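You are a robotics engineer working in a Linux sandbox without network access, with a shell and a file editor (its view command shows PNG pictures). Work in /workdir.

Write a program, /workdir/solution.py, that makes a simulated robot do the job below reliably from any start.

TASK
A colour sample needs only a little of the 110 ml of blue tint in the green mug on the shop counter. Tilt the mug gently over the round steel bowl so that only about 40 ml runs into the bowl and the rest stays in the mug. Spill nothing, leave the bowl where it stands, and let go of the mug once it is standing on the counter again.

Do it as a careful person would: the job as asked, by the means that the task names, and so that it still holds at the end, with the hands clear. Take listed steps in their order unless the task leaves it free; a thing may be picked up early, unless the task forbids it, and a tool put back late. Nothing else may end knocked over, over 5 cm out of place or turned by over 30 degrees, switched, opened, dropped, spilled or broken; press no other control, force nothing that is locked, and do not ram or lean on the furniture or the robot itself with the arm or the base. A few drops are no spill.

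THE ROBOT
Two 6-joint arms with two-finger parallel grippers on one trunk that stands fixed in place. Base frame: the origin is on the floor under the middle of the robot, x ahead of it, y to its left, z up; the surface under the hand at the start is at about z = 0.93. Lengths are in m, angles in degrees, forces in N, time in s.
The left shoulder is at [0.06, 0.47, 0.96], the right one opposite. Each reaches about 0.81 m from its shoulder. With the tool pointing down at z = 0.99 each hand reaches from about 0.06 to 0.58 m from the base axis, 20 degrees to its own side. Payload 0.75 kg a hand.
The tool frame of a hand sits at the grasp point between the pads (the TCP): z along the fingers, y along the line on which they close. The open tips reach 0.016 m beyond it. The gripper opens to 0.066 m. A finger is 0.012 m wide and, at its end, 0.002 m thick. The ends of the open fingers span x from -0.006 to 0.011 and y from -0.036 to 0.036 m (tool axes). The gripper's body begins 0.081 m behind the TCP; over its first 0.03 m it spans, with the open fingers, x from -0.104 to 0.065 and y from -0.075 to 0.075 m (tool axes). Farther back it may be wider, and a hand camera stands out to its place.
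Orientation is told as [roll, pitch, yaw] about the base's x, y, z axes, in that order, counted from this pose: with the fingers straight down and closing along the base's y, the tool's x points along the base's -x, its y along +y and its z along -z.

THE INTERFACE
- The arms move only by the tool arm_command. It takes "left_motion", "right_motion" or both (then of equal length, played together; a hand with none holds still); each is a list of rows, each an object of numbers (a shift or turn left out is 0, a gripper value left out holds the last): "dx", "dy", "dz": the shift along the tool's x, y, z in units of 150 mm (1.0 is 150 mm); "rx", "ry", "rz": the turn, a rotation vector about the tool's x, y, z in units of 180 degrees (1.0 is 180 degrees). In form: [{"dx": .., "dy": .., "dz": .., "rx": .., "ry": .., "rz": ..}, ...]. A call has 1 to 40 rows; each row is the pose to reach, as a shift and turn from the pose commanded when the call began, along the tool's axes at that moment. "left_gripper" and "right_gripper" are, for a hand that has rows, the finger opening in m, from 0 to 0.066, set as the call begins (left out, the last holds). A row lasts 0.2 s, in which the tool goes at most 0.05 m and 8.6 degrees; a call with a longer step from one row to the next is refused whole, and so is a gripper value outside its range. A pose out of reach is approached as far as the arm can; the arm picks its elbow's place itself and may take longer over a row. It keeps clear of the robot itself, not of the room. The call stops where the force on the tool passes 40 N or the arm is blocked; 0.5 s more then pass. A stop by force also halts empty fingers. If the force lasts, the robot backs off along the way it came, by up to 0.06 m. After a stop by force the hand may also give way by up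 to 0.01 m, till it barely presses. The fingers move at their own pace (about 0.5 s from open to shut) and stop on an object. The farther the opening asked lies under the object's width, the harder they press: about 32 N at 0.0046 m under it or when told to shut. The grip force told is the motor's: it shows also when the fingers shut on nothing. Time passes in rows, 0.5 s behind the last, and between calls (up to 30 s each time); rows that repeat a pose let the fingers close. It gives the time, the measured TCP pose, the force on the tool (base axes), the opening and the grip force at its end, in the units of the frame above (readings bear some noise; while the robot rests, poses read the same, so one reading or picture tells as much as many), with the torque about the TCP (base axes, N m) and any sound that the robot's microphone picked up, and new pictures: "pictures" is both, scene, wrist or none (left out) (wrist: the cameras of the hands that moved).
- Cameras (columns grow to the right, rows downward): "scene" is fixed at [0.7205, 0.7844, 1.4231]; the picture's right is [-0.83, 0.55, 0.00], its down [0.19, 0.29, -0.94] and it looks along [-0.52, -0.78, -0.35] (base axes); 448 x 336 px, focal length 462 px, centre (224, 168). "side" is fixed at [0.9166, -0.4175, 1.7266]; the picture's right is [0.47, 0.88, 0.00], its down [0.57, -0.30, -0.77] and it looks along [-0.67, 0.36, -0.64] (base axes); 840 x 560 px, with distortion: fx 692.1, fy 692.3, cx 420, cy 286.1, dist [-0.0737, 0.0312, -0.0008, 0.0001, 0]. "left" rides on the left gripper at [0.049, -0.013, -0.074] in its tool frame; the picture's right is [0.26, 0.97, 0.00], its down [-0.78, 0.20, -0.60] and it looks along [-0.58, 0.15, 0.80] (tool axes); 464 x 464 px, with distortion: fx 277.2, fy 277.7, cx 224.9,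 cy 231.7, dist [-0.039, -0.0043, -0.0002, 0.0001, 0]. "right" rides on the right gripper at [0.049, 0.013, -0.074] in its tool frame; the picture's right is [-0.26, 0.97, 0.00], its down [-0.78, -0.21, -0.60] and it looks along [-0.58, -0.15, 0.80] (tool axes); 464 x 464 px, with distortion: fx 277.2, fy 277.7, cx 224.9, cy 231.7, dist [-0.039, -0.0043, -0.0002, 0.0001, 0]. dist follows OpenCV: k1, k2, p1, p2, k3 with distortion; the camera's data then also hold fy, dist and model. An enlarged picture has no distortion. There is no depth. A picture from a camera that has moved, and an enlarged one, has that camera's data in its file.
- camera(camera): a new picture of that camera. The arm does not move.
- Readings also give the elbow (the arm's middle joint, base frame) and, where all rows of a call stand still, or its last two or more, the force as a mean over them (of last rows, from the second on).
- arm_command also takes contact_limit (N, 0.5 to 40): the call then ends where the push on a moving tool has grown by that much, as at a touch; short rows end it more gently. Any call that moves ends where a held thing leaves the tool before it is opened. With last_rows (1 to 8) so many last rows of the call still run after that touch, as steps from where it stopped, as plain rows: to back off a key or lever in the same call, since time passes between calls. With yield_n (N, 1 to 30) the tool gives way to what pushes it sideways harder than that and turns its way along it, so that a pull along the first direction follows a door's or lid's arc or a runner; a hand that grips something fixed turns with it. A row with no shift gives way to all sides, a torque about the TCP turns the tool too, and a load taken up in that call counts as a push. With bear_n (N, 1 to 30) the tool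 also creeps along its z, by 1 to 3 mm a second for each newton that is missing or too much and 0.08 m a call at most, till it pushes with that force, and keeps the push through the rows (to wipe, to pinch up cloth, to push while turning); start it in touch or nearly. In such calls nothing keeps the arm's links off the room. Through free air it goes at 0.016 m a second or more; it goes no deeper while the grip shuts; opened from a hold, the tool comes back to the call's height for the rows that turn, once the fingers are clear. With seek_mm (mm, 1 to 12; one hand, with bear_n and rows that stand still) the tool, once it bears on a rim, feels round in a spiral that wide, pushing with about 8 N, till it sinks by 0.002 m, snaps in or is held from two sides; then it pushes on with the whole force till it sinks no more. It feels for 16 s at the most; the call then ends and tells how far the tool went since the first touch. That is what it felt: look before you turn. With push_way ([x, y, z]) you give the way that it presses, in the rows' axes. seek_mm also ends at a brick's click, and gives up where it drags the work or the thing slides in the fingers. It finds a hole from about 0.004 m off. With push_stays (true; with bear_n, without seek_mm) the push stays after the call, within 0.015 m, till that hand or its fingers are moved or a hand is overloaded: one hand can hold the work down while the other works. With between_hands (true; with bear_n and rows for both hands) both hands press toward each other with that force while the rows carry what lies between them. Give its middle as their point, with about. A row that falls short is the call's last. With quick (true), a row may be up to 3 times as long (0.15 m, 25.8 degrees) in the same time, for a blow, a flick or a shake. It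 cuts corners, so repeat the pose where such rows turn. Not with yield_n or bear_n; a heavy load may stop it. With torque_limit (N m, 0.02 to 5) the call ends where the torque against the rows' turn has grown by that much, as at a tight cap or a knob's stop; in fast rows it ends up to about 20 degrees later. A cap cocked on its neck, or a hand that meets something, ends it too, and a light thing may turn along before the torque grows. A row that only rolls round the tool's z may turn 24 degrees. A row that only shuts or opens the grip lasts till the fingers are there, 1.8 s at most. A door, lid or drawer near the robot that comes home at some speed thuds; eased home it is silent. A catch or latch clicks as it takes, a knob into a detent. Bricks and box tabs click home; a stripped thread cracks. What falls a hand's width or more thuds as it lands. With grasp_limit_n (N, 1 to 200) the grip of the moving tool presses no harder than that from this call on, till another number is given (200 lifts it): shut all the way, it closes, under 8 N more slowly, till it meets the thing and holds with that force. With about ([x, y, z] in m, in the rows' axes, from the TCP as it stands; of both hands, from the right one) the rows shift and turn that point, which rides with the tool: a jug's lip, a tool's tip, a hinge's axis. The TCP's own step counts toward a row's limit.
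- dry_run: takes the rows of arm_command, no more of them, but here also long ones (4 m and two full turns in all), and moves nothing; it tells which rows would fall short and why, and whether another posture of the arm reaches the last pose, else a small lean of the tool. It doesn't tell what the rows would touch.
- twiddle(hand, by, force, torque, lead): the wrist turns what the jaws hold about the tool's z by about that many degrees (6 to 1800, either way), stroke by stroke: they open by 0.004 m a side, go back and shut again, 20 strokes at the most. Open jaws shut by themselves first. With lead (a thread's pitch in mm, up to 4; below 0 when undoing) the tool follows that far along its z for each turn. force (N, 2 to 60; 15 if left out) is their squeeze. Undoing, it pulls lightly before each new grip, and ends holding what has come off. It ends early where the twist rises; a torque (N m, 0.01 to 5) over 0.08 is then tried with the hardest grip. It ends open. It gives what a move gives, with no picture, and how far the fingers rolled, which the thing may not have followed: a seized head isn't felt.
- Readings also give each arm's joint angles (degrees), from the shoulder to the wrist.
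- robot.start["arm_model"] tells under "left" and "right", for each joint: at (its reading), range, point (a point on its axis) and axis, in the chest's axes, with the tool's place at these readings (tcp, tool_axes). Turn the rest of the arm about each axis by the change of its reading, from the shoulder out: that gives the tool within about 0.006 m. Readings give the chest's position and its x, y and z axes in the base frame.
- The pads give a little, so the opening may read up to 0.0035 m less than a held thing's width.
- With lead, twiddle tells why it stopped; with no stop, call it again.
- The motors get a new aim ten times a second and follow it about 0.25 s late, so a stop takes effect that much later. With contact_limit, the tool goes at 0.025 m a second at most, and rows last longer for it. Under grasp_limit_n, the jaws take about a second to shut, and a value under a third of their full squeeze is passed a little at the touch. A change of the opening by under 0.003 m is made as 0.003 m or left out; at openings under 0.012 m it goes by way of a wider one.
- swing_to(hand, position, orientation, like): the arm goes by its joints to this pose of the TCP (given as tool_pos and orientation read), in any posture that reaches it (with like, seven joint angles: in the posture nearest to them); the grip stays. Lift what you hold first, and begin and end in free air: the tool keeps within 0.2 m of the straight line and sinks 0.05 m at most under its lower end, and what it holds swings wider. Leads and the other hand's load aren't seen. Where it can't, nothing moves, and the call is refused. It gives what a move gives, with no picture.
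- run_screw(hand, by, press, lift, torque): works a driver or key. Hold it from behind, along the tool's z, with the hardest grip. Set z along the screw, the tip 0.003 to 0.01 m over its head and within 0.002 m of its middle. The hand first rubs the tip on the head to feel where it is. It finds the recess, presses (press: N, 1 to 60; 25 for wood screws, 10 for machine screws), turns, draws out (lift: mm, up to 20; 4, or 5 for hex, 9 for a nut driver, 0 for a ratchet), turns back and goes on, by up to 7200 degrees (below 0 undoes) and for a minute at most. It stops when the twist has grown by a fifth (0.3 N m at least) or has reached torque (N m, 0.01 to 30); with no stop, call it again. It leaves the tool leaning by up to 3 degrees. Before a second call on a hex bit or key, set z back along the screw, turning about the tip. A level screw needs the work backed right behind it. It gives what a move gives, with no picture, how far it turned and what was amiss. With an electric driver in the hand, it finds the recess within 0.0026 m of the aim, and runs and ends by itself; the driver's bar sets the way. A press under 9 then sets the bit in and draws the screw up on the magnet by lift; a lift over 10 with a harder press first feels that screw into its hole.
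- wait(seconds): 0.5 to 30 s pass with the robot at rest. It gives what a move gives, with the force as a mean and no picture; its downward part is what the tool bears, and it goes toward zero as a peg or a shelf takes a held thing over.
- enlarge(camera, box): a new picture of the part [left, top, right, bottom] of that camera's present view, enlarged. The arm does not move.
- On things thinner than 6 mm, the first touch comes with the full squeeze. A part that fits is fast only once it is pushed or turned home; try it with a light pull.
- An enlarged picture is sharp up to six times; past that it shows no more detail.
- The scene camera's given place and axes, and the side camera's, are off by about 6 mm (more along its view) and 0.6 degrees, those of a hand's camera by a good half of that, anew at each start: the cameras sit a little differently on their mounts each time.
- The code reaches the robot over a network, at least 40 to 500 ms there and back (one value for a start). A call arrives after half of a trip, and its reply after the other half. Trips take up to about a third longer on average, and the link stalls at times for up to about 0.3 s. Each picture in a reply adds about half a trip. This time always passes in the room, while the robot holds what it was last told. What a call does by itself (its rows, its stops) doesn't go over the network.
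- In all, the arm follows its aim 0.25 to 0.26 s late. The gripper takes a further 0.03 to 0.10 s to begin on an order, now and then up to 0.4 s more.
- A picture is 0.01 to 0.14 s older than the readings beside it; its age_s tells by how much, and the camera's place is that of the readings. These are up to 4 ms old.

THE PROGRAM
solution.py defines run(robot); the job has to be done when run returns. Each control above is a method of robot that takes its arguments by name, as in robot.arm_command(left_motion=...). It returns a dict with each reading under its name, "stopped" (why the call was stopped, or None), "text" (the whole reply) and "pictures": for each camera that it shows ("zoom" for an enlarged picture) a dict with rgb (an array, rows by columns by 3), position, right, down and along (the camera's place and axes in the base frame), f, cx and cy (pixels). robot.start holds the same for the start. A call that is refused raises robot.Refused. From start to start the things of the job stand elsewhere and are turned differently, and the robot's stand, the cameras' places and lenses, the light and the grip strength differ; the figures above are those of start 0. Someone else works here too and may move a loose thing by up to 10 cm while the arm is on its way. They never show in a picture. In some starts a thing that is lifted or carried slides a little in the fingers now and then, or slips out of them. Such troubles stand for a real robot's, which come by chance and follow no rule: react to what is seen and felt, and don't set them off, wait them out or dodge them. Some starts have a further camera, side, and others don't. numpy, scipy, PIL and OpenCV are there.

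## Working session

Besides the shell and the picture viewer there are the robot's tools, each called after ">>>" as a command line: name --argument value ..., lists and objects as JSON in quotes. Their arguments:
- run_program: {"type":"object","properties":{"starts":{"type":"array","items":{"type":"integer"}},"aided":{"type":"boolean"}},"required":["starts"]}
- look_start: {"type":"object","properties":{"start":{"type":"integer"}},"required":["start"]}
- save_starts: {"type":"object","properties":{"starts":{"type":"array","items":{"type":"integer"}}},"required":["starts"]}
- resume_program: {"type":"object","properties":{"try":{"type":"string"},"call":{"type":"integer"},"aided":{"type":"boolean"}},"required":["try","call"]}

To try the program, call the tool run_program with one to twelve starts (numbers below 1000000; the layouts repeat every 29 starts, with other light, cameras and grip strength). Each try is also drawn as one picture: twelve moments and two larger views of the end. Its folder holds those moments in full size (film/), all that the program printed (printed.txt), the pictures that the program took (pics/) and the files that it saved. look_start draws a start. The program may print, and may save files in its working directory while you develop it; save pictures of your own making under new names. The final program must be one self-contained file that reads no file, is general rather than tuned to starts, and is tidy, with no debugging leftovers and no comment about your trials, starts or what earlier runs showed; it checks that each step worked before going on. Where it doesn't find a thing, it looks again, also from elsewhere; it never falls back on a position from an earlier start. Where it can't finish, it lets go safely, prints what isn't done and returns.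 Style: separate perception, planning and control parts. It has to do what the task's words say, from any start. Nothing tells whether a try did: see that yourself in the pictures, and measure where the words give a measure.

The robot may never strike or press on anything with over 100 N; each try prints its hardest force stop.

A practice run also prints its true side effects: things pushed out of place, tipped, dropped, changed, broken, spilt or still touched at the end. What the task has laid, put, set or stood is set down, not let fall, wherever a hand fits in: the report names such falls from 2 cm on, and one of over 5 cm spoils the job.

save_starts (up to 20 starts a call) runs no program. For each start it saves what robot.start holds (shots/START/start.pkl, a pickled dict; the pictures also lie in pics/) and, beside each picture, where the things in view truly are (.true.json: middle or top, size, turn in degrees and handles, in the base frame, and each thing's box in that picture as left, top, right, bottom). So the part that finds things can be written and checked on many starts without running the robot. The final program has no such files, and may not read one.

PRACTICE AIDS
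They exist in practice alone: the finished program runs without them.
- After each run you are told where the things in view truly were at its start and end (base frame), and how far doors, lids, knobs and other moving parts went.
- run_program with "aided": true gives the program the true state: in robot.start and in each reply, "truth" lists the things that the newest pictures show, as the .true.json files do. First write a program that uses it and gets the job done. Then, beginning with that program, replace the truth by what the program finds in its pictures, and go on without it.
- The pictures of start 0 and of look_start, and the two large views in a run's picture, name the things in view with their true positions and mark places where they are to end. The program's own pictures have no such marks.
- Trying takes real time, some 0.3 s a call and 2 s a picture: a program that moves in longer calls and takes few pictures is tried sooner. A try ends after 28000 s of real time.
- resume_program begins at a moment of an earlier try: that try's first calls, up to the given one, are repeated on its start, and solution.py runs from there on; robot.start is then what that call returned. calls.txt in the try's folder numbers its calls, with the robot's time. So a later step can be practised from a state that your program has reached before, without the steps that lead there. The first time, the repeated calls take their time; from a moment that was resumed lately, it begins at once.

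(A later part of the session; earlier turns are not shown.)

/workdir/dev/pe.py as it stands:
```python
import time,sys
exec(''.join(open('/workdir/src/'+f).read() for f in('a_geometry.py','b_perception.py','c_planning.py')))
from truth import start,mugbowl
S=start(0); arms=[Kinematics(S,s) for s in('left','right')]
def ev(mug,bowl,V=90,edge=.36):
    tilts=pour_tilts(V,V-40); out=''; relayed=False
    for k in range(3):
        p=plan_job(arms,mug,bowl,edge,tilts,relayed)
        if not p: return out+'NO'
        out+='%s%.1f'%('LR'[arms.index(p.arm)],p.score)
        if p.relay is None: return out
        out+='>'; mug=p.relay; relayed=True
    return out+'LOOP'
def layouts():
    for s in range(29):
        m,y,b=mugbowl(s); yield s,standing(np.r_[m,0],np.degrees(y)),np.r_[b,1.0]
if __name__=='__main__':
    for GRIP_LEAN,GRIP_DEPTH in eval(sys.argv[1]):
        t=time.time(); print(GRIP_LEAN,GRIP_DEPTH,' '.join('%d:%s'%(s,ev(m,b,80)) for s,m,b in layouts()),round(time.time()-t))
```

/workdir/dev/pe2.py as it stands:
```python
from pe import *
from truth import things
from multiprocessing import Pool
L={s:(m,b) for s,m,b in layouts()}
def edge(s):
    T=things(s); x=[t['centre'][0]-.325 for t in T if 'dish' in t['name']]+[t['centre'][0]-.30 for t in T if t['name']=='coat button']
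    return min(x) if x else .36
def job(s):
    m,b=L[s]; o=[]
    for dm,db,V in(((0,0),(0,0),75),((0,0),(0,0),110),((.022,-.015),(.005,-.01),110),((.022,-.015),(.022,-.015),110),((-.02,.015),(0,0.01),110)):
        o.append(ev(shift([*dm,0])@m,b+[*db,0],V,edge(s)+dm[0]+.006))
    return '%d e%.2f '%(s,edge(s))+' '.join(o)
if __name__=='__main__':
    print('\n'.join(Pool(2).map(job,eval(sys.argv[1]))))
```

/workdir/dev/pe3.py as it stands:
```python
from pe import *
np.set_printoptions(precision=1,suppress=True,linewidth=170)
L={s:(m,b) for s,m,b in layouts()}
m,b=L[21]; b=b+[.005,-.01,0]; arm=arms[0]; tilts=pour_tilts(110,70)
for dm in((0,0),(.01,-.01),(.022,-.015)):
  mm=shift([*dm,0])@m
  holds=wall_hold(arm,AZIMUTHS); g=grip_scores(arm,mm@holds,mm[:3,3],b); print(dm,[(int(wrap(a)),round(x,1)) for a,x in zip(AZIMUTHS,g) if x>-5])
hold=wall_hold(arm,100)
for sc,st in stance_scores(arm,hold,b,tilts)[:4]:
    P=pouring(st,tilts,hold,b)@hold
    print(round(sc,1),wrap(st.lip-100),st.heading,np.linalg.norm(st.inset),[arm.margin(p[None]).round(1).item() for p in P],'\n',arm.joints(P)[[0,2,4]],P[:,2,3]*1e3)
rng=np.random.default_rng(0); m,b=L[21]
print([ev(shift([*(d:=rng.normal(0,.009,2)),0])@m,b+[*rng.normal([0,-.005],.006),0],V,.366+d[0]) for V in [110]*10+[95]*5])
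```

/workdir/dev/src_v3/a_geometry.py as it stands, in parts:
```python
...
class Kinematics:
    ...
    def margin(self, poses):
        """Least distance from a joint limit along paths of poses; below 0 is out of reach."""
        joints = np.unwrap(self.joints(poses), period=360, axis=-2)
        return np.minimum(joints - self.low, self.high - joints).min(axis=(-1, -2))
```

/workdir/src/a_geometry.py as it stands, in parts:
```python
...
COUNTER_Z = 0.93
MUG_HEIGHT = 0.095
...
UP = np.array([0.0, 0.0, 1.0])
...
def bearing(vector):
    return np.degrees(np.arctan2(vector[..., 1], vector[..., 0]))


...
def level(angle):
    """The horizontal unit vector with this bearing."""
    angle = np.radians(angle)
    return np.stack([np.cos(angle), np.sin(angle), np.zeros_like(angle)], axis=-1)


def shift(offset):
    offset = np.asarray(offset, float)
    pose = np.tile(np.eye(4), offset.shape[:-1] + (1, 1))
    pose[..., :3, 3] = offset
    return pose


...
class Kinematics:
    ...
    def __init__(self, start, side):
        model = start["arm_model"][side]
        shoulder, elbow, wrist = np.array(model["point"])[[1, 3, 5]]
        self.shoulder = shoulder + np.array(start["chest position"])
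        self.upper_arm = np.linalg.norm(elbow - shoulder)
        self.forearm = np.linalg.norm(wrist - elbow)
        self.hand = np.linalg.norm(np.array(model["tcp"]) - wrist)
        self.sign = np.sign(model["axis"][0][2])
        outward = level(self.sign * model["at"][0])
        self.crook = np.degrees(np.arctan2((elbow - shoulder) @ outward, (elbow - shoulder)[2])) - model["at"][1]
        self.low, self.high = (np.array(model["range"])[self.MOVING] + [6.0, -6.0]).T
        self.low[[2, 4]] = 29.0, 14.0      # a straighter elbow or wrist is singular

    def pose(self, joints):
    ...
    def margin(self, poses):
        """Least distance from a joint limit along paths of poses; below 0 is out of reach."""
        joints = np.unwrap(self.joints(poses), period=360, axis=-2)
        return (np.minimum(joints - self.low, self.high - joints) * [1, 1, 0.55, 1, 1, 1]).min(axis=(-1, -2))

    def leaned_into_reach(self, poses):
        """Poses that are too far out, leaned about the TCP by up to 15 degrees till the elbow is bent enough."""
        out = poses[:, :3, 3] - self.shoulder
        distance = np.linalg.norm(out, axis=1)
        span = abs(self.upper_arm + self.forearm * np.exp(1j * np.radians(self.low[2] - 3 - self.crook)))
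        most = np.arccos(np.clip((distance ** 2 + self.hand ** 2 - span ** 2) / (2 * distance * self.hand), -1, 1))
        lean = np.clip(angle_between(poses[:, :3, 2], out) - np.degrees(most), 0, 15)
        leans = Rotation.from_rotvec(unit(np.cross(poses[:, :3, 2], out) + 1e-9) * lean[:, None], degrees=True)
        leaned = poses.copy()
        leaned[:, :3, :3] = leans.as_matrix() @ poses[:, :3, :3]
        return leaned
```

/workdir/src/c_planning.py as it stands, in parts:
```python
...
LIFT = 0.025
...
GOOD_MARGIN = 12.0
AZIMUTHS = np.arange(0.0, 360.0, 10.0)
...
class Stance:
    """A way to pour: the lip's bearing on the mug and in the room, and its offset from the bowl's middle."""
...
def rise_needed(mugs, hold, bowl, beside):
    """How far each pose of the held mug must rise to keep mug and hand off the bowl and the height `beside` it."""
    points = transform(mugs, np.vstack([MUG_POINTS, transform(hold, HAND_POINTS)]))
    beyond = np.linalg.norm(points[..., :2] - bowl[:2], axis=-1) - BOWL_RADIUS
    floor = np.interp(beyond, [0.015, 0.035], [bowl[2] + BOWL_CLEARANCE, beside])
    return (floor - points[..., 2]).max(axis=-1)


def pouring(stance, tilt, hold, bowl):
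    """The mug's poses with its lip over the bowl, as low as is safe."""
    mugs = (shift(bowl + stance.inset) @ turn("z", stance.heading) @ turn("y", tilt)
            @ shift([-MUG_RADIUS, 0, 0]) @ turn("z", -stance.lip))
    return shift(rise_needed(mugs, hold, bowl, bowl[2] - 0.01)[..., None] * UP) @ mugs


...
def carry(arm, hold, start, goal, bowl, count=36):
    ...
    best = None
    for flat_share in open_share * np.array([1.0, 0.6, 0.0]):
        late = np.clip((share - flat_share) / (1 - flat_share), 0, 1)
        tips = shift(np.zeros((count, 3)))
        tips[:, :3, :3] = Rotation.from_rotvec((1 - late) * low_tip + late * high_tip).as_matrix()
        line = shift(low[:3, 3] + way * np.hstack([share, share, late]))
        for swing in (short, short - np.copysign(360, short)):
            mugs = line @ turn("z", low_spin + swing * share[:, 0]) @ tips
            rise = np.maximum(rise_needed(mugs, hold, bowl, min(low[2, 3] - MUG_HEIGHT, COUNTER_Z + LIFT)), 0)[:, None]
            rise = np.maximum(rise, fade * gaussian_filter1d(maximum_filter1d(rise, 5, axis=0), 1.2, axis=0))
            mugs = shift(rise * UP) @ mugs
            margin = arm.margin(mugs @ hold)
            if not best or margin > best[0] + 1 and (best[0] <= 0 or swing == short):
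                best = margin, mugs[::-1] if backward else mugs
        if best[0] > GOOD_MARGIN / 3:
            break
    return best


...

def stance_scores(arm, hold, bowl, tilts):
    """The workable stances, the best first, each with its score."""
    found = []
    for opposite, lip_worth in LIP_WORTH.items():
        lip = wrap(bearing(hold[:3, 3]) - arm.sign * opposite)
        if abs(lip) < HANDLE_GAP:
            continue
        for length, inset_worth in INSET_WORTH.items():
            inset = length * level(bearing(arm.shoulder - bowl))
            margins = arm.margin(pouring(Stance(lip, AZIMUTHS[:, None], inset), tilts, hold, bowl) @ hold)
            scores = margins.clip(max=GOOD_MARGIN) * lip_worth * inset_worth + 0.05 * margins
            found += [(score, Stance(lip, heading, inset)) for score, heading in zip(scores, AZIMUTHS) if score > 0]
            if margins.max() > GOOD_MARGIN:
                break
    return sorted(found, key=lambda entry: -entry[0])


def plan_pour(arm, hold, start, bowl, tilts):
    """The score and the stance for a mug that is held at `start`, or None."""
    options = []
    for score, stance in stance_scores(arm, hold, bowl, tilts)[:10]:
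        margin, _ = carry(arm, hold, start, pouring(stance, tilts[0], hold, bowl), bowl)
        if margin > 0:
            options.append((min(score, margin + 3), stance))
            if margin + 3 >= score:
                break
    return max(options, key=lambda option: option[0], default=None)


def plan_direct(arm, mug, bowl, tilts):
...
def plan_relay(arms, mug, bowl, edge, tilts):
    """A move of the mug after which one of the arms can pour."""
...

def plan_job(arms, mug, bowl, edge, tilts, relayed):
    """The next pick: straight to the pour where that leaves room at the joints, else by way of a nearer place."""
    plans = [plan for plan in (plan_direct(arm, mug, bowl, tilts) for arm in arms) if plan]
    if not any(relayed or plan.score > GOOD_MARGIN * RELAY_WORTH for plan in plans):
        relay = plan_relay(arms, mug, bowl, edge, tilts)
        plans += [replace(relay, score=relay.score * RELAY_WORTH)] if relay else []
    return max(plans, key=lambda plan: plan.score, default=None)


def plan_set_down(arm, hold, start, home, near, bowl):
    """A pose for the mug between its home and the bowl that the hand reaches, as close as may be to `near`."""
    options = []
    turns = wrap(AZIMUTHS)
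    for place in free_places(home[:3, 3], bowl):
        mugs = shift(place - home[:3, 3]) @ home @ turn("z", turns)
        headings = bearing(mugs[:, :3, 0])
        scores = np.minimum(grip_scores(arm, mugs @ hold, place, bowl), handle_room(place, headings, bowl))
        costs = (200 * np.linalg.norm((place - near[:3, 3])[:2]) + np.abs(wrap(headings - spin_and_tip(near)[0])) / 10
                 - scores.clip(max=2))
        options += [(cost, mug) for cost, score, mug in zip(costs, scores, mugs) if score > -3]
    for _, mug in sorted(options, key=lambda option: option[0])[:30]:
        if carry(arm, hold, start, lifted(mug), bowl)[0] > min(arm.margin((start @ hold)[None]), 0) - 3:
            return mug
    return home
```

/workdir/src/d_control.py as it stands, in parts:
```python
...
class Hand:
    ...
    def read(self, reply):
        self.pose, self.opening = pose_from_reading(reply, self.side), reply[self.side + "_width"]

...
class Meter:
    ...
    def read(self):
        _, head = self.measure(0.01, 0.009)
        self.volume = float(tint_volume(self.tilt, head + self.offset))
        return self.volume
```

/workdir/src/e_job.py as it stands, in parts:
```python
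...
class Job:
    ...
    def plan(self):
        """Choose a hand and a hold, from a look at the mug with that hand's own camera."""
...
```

View /workdir/dev/m1.png

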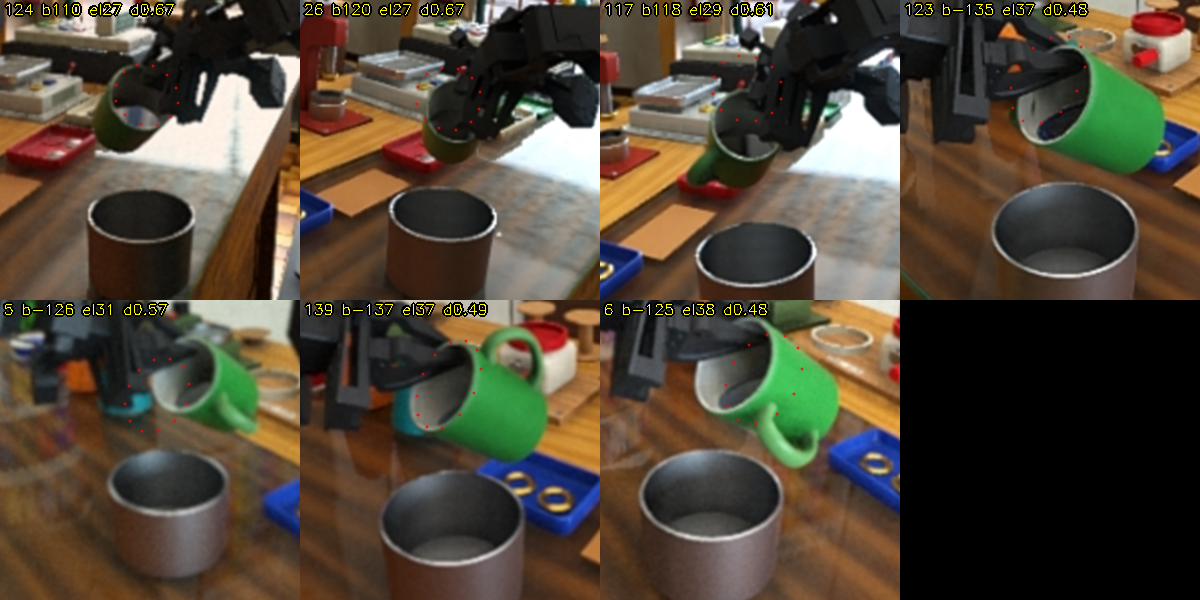

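```bash
cd /workdir; python3 - <<'E'
def sub(f,a,b,n=1):
    s=open('src/'+f).read(); assert s.count(a)>=1,(f,a); open('src/'+f,'w').write(s.replace(a,b) if n==0 else s.replace(a,b,n))
f='a_geometry.py'
sub(f,'''        self.low[[2, 4]] = 29.0, 14.0      # a straighter elbow or wrist is singular
''','''        self.low[2] = 39.0          # a straighter elbow reads joint friction as a collision
        self.low[4] = 14.0          # a straighter wrist is singular
        self.miss = np.zeros(3)     # how far a mug over the bowl is seen to be from where this arm reads it
''')
sub(f,'(np.minimum(joints - self.low, self.high - joints) * [1, 1, 0.55, 1, 1, 1]).min','np.minimum(joints - self.low, self.high - joints).min')
sub(f,'self.low[2] - 3 - self.crook','self.low[2] + 3 - self.crook')
sub(f,'by up to 15 degrees','by up to 14 degrees'); sub(f,'most), 0, 15)','most), 0, 14)')
f='c_planning.py'
sub(f,'''            rise = np.maximum(rise_needed(mugs, hold, bowl, min(low[2, 3] - MUG_HEIGHT, COUNTER_Z + LIFT)), 0)[:, None]
            rise = np.maximum(rise, fade * gaussian_filter1d(maximum_filter1d(rise, 5, axis=0), 1.2, axis=0))
            mugs = shift(rise * UP) @ mugs
            margin = arm.margin(mugs @ hold)
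''','''            rise = np.maximum(rise_needed(mugs, hold, bowl, min(low[2, 3] - MUG_HEIGHT, COUNTER_Z + LIFT)), 0)[:, None]
            rise = np.maximum(rise, fade * gaussian_filter1d(maximum_filter1d(rise, 5, axis=0), 1.2, axis=0))
            mugs = shift(rise * UP) @ mugs
            margin = arm.margin(arm.leaned_into_reach(mugs @ hold))
''')
sub(f,'''def stance_scores(arm, hold, bowl, tilts):
    """The workable stances, the best first, each with its score."""''','''def stance_scores(arm, hold, bowl, tilts, slack=0.0):
    """The stances that pass no joint limit by more than `slack`, the best first, each with its score."""''')
sub(f,'''            inset = length * level(bearing(arm.shoulder - bowl))
            margins = arm.margin(pouring(Stance(lip, AZIMUTHS[:, None], inset), tilts, hold, bowl) @ hold)
''','''            inset = length * level(bearing(arm.shoulder - bowl)) - arm.miss
            margins = slack + arm.margin(pouring(Stance(lip, AZIMUTHS[:, None], inset), tilts, hold, bowl) @ hold)
''')
sub(f,'def plan_pour(arm, hold, start, bowl, tilts):','def plan_pour(arm, hold, start, bowl, tilts, slack=0.0):')
sub(f,'stance_scores(arm, hold, bowl, tilts)[:10]','stance_scores(arm, hold, bowl, tilts, slack)[:10]')
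sub(f,'''        if margin > 0:
            options.append''','''        if margin + slack > 0:
            options.append''')
s=open('src/'+f).read()
a=s.index('def plan_job'); b=s.index("def plan_set_down")
s=s[:a]+'''def plan_job(arms, mug, bowl, edge, tilts, relay_worth):
    """The next pick: straight to the pour where that leaves room at the joints, else by way of a nearer place."""
    plans = [plan for plan in (plan_direct(arm, mug, bowl, tilts) for arm in arms) if plan]
    if not any(plan.score > GOOD_MARGIN * relay_worth for plan in plans):
        relay = plan_relay(arms, mug, bowl, edge, tilts)
        plans += [replace(relay, score=relay.score * relay_worth)] if relay else []
    return max(plans, key=lambda plan: plan.score, default=None)


'''+s[b:]
open('src/'+f,'w').write(s)
E
cd dev; sed -i "s/relayed=False/relayed=RELAY_WORTH/; s/relayed=True/relayed=.01/" pe.py; time python3 pe2.py "[0,1,7,9,12,18,19,21,23,26,27]"; sed -i '/^for dm/,/^rng/{/^rng/!d}' pe3.py; python3 pe3.py
```

```text
0 e0.26 L10.1 L7.8>R6.0 L7.8>R6.0 L7.7>R6.0 L8.9
1 e0.26 L10.0 L7.8>R13.3 L7.8>R12.2 L7.8>R13.1 L8.9
7 e0.36 L6.5>L3.8 L4.7>L7.2 L3.1>L5.3 L1.3>L2.1 L8.6
9 e0.26 L11.8 L9.2 L8.0 L6.6>L8.4 L11.6
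12 e0.31 L11.7 L10.1 L9.0 L7.2>L7.2 L10.3
18 e0.31 L12.1 L7.9 L6.7>L10.3 L6.8>R6.0 L11.8
19 e0.31 L11.8 L10.1 L9.0 L7.2 L10.2
21 e0.36 L7.3 L4.4>R6.0 L0.6>R0.9 L3.9>R5.4 L5.9>R6.0
23 e0.26 L9.9 L7.7>R8.1 L7.7>R7.7 L7.7>R7.9 L7.6>R6.0
26 e0.31 L2.3>R13.5 L2.3>R13.3 L3.9>R13.3 L3.9>R13.3 L7.4>R13.3
27 e0.31 L8.8 L7.8>R12.8 NO NO L7.8>R12.6
['L5.0>R6.0', 'L5.3>R6.0', 'L5.9>R6.0', 'L7.8>R6.0', 'L5.7>R6.0', 'L5.7>R6.0', 'L4.0>R6.0', 'L5.8>R6.0', 'L4.4>R6.0', 'L5.3>R6.0', 'L6.1>R6.0', 'L5.2', 'L3.2>R5.0', 'L6.7', 'L5.1']
real	0m12.355s
user	0m22.159s
sys	0m0.110s
```

```bash
cd /workdir; ls; wc -l src/*; cat build.sh
```

```text
__pycache__
build.sh
dev
pics
runs
shots
solution.py
src
start0
  169 src/a_geometry.py
  373 src/b_perception.py
  269 src/c_planning.py
  280 src/d_control.py
  254 src/e_job.py
 1345 total
#!/bin/bash
# build.sh [extra dev file]
cd /workdir; cat src/[a-e]_*.py "$@" > solution.py; python3 -m py_compile solution.py
```

```bash
cd /workdir; cat src/a_geometry.py; cat src/e_job.py
```

```text
"""Pour about 40 ml of tint from the green mug into the steel bowl.

The hand cameras find both vessels.  One hand pinches the mug's wall, tilts it
over the bowl in small steps and reads what is left from the tint's edge inside
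the mug, while the other hand's camera checks the lip against the bowl.  If no
arm can both reach the mug and pour, the mug is first stood nearer to the bowl.

Lengths are in metres, angles in degrees, volumes in millilitres.  A pose is a
4 x 4 matrix; a vessel's frame lies in the middle of its rim, with z up its axis
and the mug's x toward its handle.
"""
from dataclasses import dataclass, replace

import cv2
import numpy as np
from scipy.ndimage import gaussian_filter1d, maximum_filter, maximum_filter1d
from scipy.optimize import least_squares
from scipy.spatial.transform import Rotation

DOSE = 40.0
COUNTER_Z = 0.93

MUG_HEIGHT = 0.095
MUG_RADIUS = 0.039
MUG_RIM_RADIUS = 0.0373       # where the green glaze meets the white lining
MUG_OVAL = (0.0002, -53.0)    # how much wider the rim is on its long axis, and that axis from the handle
MUG_BORE = 0.03345            # inner radius
MUG_DEPTH = 0.0872            # from the rim to the inner bottom
HANDLE_REACH = 0.077
BOWL_HEIGHT = 0.07
BOWL_RADIUS = 0.06
BOWL_RIM_RADIUS = 0.0577
WIDE_OPEN, WALL_OPENING = 0.066, 0.04

UP = np.array([0.0, 0.0, 1.0])
HANDLE_LINE = np.array([[0.048, 0, -0.016], [0.058, 0, -0.02], [0.066, 0, -0.03], [0.071, 0, -0.045],
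                        [0.066, 0, -0.06], [0.058, 0, -0.07]])


class Trouble(Exception):
    """A step did not work."""


# --------------------------------------------------------------------------
# Geometry
# --------------------------------------------------------------------------

def wrap(angle):
    return (angle + 180.0) % 360.0 - 180.0


def unit(vector):
    return vector / np.linalg.norm(vector, axis=-1, keepdims=True)


def bearing(vector):
    return np.degrees(np.arctan2(vector[..., 1], vector[..., 0]))


def angle_between(a, b):
    return np.degrees(np.arccos(np.clip(np.sum(unit(a) * unit(b), axis=-1), -1, 1)))


def level(angle):
    """The horizontal unit vector with this bearing."""
    angle = np.radians(angle)
    return np.stack([np.cos(angle), np.sin(angle), np.zeros_like(angle)], axis=-1)


def shift(offset):
    offset = np.asarray(offset, float)
    pose = np.tile(np.eye(4), offset.shape[:-1] + (1, 1))
    pose[..., :3, 3] = offset
    return pose


def turn(axis, angle):
    """The pose turned about the axis 'x', 'y' or 'z'; the angle may be an array."""
    angle = np.radians(np.asarray(angle, float))
    i, j = {"x": (1, 2), "y": (2, 0), "z": (0, 1)}[axis]
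    pose = np.tile(np.eye(4), angle.shape + (1, 1))
    pose[..., i, i] = pose[..., j, j] = np.cos(angle)
    pose[..., j, i] = np.sin(angle)
    pose[..., i, j] = -np.sin(angle)
    return pose


def frame(origin, z_axis, x_hint):
    pose = shift(origin)
    x_axis = unit(x_hint - z_axis * (x_hint @ z_axis))
    pose[:3, :3] = np.column_stack([x_axis, np.cross(z_axis, x_axis), z_axis])
    return pose


def transform(pose, points):
    return points @ np.swapaxes(pose[..., :3, :3], -1, -2) + pose[..., None, :3, 3]


def circle(radius, count, height=0.0):
    return radius * level(np.linspace(0, 360, count, endpoint=False)) + height * UP


def nudged(pose, values):
    """The pose shifted along its own axes by three values, and leaned about its x and y by two more."""
    return pose @ shift(values[:3]) @ turn("x", values[3]) @ turn("y", values[4])


def pose_from_reading(reading, side):
    pose = shift(reading[side + "_tool_pos"])
    pose[:3, :3] = Rotation.from_euler("xyz", reading[side + "_orientation"], degrees=True).as_matrix()
    return pose @ turn("y", 180)


class Kinematics:
    """Waist, shoulder, elbow and a spherical wrist; elbow up, wrist bent down."""

    MOVING = [0, 1, 3, 4, 5, 6]

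    def __init__(self, start, side):
        model = start["arm_model"][side]
        shoulder, elbow, wrist = np.array(model["point"])[[1, 3, 5]]
        self.shoulder = shoulder + np.array(start["chest position"])
        self.upper_arm = np.linalg.norm(elbow - shoulder)
        self.forearm = np.linalg.norm(wrist - elbow)
        self.hand = np.linalg.norm(np.array(model["tcp"]) - wrist)
        self.sign = np.sign(model["axis"][0][2])
        outward = level(self.sign * model["at"][0])
        self.crook = np.degrees(np.arctan2((elbow - shoulder) @ outward, (elbow - shoulder)[2])) - model["at"][1]
        self.low, self.high = (np.array(model["range"])[self.MOVING] + [6.0, -6.0]).T
        self.low[2] = 39.0          # a straighter elbow reads joint friction as a collision
        self.low[4] = 14.0          # a straighter wrist is singular
        self.miss = np.zeros(3)     # how far a mug over the bowl is seen to be from where this arm reads it

    def pose(self, joints):
        q = np.moveaxis(np.asarray(joints, float), -1, 0)
        return (shift(self.shoulder) @ turn("z", self.sign * q[0])
                @ turn("y", q[1] + self.crook) @ shift(self.upper_arm * UP)
                @ turn("y", q[2] - self.crook) @ shift(self.forearm * UP)
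                @ turn("z", self.sign * q[3]) @ turn("y", q[4])
                @ turn("z", self.sign * q[5]) @ shift(self.hand * UP))

    def joints(self, pose):
        wrist = pose[..., :3, 3] - self.hand * pose[..., :3, 2] - self.shoulder
        a, b = self.upper_arm, self.forearm
        span = np.clip(np.linalg.norm(wrist, axis=-1), 0.05, a + b - 1e-6)
        waist, slope = bearing(wrist), angle_between(wrist, UP)
        upper = slope - np.degrees(np.arccos((a * a + span ** 2 - b * b) / (2 * a * span))) - self.crook
        fore = slope + np.degrees(np.arccos((b * b + span ** 2 - a * a) / (2 * b * span)))
        rest = turn("y", -fore) @ turn("z", -waist) @ pose
        roll = np.degrees(np.arctan2(rest[..., 2, 1], -rest[..., 2, 0]))
        return np.stack([self.sign * waist, upper, fore - upper, self.sign * bearing(rest[..., :3, 2]),
                         angle_between(rest[..., :3, 2], UP), self.sign * roll], axis=-1)

    def margin(self, poses):
        """Least distance from a joint limit along paths of poses; below 0 is out of reach."""
        joints = np.unwrap(self.joints(poses), period=360, axis=-2)
        return np.minimum(joints - self.low, self.high - joints).min(axis=(-1, -2))

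    def leaned_into_reach(self, poses):
        """Poses that are too far out, leaned about the TCP by up to 14 degrees till the elbow is bent enough."""
        out = poses[:, :3, 3] - self.shoulder
        distance = np.linalg.norm(out, axis=1)
        span = abs(self.upper_arm + self.forearm * np.exp(1j * np.radians(self.low[2] + 3 - self.crook)))
        most = np.arccos(np.clip((distance ** 2 + self.hand ** 2 - span ** 2) / (2 * distance * self.hand), -1, 1))
        lean = np.clip(angle_between(poses[:, :3, 2], out) - np.degrees(most), 0, 14)
        leans = Rotation.from_rotvec(unit(np.cross(poses[:, :3, 2], out) + 1e-9) * lean[:, None], degrees=True)
        leaned = poses.copy()
        leaned[:, :3, :3] = leans.as_matrix() @ poses[:, :3, :3]
        return leaned


# --------------------------------------------------------------------------
# Control: the job
# --------------------------------------------------------------------------

# Where the cameras are aimed in a search: x, and y counted toward the hand's own side.
SEARCH_TARGETS = [(0.42, 0.15), (0.38, 0.35), (0.42, -0.08), (0.3, 0.1), (0.4, 0.58), (0.56, 0.2)]
ROUNDS = 12
POUR_STEPS = 40
NEAR_HEAD = -0.003            # of the tint just before it runs
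MOST_HEAD = 0.006             # beyond this it would gush
RUN_ON = 2.0                  # what still runs out while the mug is tilted back
TOP_UP_FROM = 6.0             # a shortfall in the standing mug for which it is taken up again


class NotFound(Exception):
    """A thing shows from nowhere."""


class Job:
    def __init__(self, robot):
        self.robot = robot
        self.hands = [Hand(robot, side) for side in ("left", "right")]
        self.bowl = None              # the middle of its rim
        self.watch = {}               # for each hand, where it aimed to see the bowl and what it saw
        self.mug = None               # its pose on the counter
        self.edge = None              # the x of the counter's near edge
        self.volume = None            # what is in the mug
        self.rest = None              # what is to stay in it
        self.relayed = False
        self.tilted = False

    def other(self, hand):
        return self.hands[hand is self.hands[0]]

    # Finding the things

    def search(self, vessel, hands):
        for x, y in SEARCH_TARGETS:
            for hand in hands:
                hand.swing(lookout(hand.arm, np.array([x, y * np.sign(hand.arm.shoulder[1]), vessel.rim_z])))
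                seen = hand.find(vessel)
                if seen:
                    return seen.place
        raise NotFound(f"the {vessel.name} was not found")

    def watch_bowl(self, hand, place):
        """Aim this hand's camera at the bowl, and note what it sees."""
        self.watch.pop(hand, None)
        for offset in ([0, 0, 0], [0, 0, -0.05], [-0.05, 0, 0], [0.05, 0, 0]):
            post = lookout(hand.arm, place + offset)
            hand.swing(post)
            seen = hand.find(BOWL)
            if seen and np.linalg.norm(seen.place - place) < 0.12:
                self.watch[hand] = post, seen
                return

    def locate_bowl(self):
        """Fix the bowl's place from both sides."""
        place = self.search(BOWL, self.hands) if self.bowl is None else self.bowl
        for _ in range(3):
            for hand in self.hands:
                self.watch_bowl(hand, place)
            sightings = [seen for _, seen in self.watch.values()]
            if not sightings:
                place = self.search(BOWL, self.hands)
            elif np.linalg.norm(sightings[0].place - sightings[-1].place) < 0.05:
                self.bowl = fuse(sightings)
                return
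        raise Trouble("the cameras do not agree on the bowl's place")

    def bowl_has_moved(self, hand):
        """Check the bowl with the free hand's camera, and follow it if someone has moved it.  None if it is hidden."""
        post, before = self.watch.get(hand, (hand.pose, None))
        seen = hand.sight(BOWL, before.raw_place if before else self.bowl, least=0.4) or hand.find(BOWL)
        if not seen or np.linalg.norm(seen.place - self.bowl) > 0.14:
            return None
        move = (seen.raw_place - before.raw_place) * [1, 1, 0] if before else seen.place - self.bowl
        if np.linalg.norm(move) < (0.015 if before else 0.025):
            return False
        self.bowl, self.watch[hand] = self.bowl + move, (post, seen)
        return True

    def make_room_for(self, hand):
        idle = self.other(hand)
        idle.swing(self.watch[idle][0] if idle in self.watch else lookout(idle.arm, self.bowl))

    def inspect_mug(self, hand=None):
        """Look down into the standing mug for its pose and contents.  Returns the hand that looked."""
        place = self.search(MUG, self.hands) if self.mug is None else self.mug[:3, 3]
        for attempt in range(6):
            nearest = sorted(self.hands, key=lambda one: (one is not hand, np.linalg.norm(one.arm.shoulder - place)))
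            options = [(one, pose) for one in nearest for pose in overlooks(one.arm, place)]
            if not options:
                break
            looker, pose = options[attempt % len(options)]
            self.make_room_for(looker)
            looker.swing(pose)
            gauge = looker.gauge_standing()
            if not gauge:
                seen = looker.find(MUG)
                place = seen.place if seen else self.search(MUG, nearest)
                continue
            mug, volume, edge = gauge
            aimed, place = place, mug[:3, 3]
            if np.linalg.norm((place - aimed)[:2]) < 0.035:
                self.mug, self.volume = standing(place, bearing(mug[:3, 0])), volume
                if not self.relayed:
                    self.edge = edge
                if not self.tilted:
                    self.rest = self.volume - DOSE
                return looker
        raise NotFound("the standing mug's handle and contents could not be made out")

    # Moving the mug

    def plan(self):
        """Choose a hand and a hold, from a look at the mug with that hand's own camera."""
        hand = None
        for _ in range(3):
            looker = self.inspect_mug(hand)
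            plan = plan_job([one.arm for one in self.hands], self.mug, self.bowl, self.edge,
                            pour_tilts(self.volume, self.rest), self.relayed)
            if not plan:
                raise Trouble("no arm reaches both the mug and the bowl")
            hand = next(one for one in self.hands if one.arm is plan.arm)
            if hand is looker:
                return hand, plan
        self.make_room_for(hand)
        return hand, plan

    def carry(self, hand, goal, firmly=True):
        """Take the mug to this pose, with an eye on how it sits in the fingers; `firmly` gives up if it has slid far."""
        _, mugs = carry(hand.arm, hand.hold, hand.mug, goal, self.bowl)
        rows = np.concatenate([[0], np.cumsum(rows_between(mugs @ hand.hold, STEADY))])
        ends = np.searchsorted(rows, np.linspace(0, rows[-1], int(rows[-1] / 9) + 2)).clip(max=len(mugs) - 1)
        for first, last in zip(ends, ends[1:]):
            if firmly and hand.has_slid():
                raise Trouble("the mug has slid in the fingers")
            if last > first:
                hand.bring(mugs[first:last + 1], STEADY)
                hand.check_hold()
        hand.move(goal @ hand.hold, GENTLE)

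    def set_down(self, hand, home, near, firmly=False):
        spot = plan_set_down(hand.arm, hand.hold, hand.mug, home, near, self.bowl)
        if rows_between(np.array([hand.mug, spot]), (0.04, 15.0))[0] > 1:
            self.carry(hand, lifted(spot), firmly)
        self.mug = standing(spot[:3, 3], bearing(spot[:3, 0]))
        hand.stand_mug(spot)

    # Pouring

    def stage(self, hand, tilts):
        """Bring the lip over the bowl at the first tilt.  Returns the stance."""
        self.bowl_has_moved(self.other(hand))
        for _ in range(3):
            plan = plan_pour(hand.arm, hand.hold, hand.mug, self.bowl, tilts)
            if not plan:
                break
            stance = plan[1]
            self.carry(hand, pouring(stance, tilts[0], hand.hold, self.bowl))
            reach = hand.arm.margin(pouring(stance, tilts[1:], hand.hold, self.bowl) @ hand.hold)
            if not self.bowl_has_moved(self.other(hand)) and reach > -4:
                return stance
        raise Trouble("the mug could not be brought over the bowl")

    def tilt_to(self, hand, stance, tilt, pace=GENTLE):
        if hand.has_slid():
            raise Trouble("the mug has slid in the fingers")
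        hand.move(pouring(stance, tilt, hand.hold, self.bowl) @ hand.hold, pace)

    def pour(self, hand):
        """Tilt in ever smaller steps while the meter follows the tint, and tilt back when the rest is left."""
        tilts = pour_tilts(self.volume, self.rest)
        stance = self.stage(hand, tilts)
        try:
            tilt = tilt_for(self.volume, NEAR_HEAD) - Meter(hand, self.volume).tilt
            tilt += angle_between(hand.mug[:3, 2], UP)
            self.tilted = True
            self.tilt_to(hand, stance, tilt)
            self.robot.wait(seconds=1.0)
            meter = Meter(hand, self.volume)
            for _ in range(POUR_STEPS):
                due = self.volume - self.rest
                if due < RUN_ON:
                    break
                step = max(np.clip((due - 7) / 9, 0.3, 2.5), 0.5 * (tilt_for(self.volume, POUR_HEAD) - meter.tilt))
                tilt += min(step, tilt_for(self.volume, MOST_HEAD) - meter.tilt)
                self.tilt_to(hand, stance, tilt)
                self.volume = meter.read()
        finally:
            if hand.hold is not None:
                back = np.linspace(angle_between(hand.mug[:3, 2], UP), tilts[0], 8)
                hand.bring(pouring(stance, back, hand.hold, self.bowl), CAREFUL)
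        hand.check_hold()

    # The whole

    def work_round(self):
        """Pick the mug up once, to stand it nearer or to pour.  Returns whether the dose is then in the bowl."""
        self.locate_bowl()
        hand, plan = self.plan()
        if self.volume < self.rest + TOP_UP_FROM:
            return True
        hand.pick(self.mug, plan.hold)
        if plan.relay is not None:
            self.bowl_has_moved(self.other(hand))
            relay = shift((hand.home[2, 3] - MUG.rim_z) * UP) @ plan.relay
            self.set_down(hand, relay, relay, firmly=True)
            self.relayed = True
            return False
        self.pour(hand)
        self.set_down(hand, hand.home, hand.home)
        self.inspect_mug(hand)
        return self.volume < self.rest + TOP_UP_FROM

    def free_hands(self):
        """Stand a held mug on the nearest free place of the counter, and draw the fingers off it."""
        for hand in self.hands:
            for _ in range(5):
                try:
                    if hand.hold is not None:
                        hand.grip(0.0)
                        hand.check_hold()
                        self.set_down(hand, hand.home, hand.mug)
                    elif hand.at_mug:
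                        hand.withdraw()
                except Trouble as trouble:
                    print(f"While freeing the hand, {trouble}.")

    def run(self):
        done = False
        for _ in range(ROUNDS):
            try:
                done = self.work_round()
            except Trouble as trouble:
                print(f"Beginning anew: {trouble}.")
                self.free_hands()
            except NotFound as trouble:
                print(f"Giving up: {trouble}.")
                break
            if done:
                break
        self.free_hands()
        for hand in self.hands:
            hand.swing(lookout(hand.arm, hand.arm.shoulder + [0.4, 0, 0]))
        poured = self.rest + DOSE - self.volume if self.tilted else 0.0
        print(f"{'Done' if done else 'Not done'}: about {poured:.0f} ml of {DOSE:.0f} ml have been poured.")


def run(robot):
    Job(robot).run()
```

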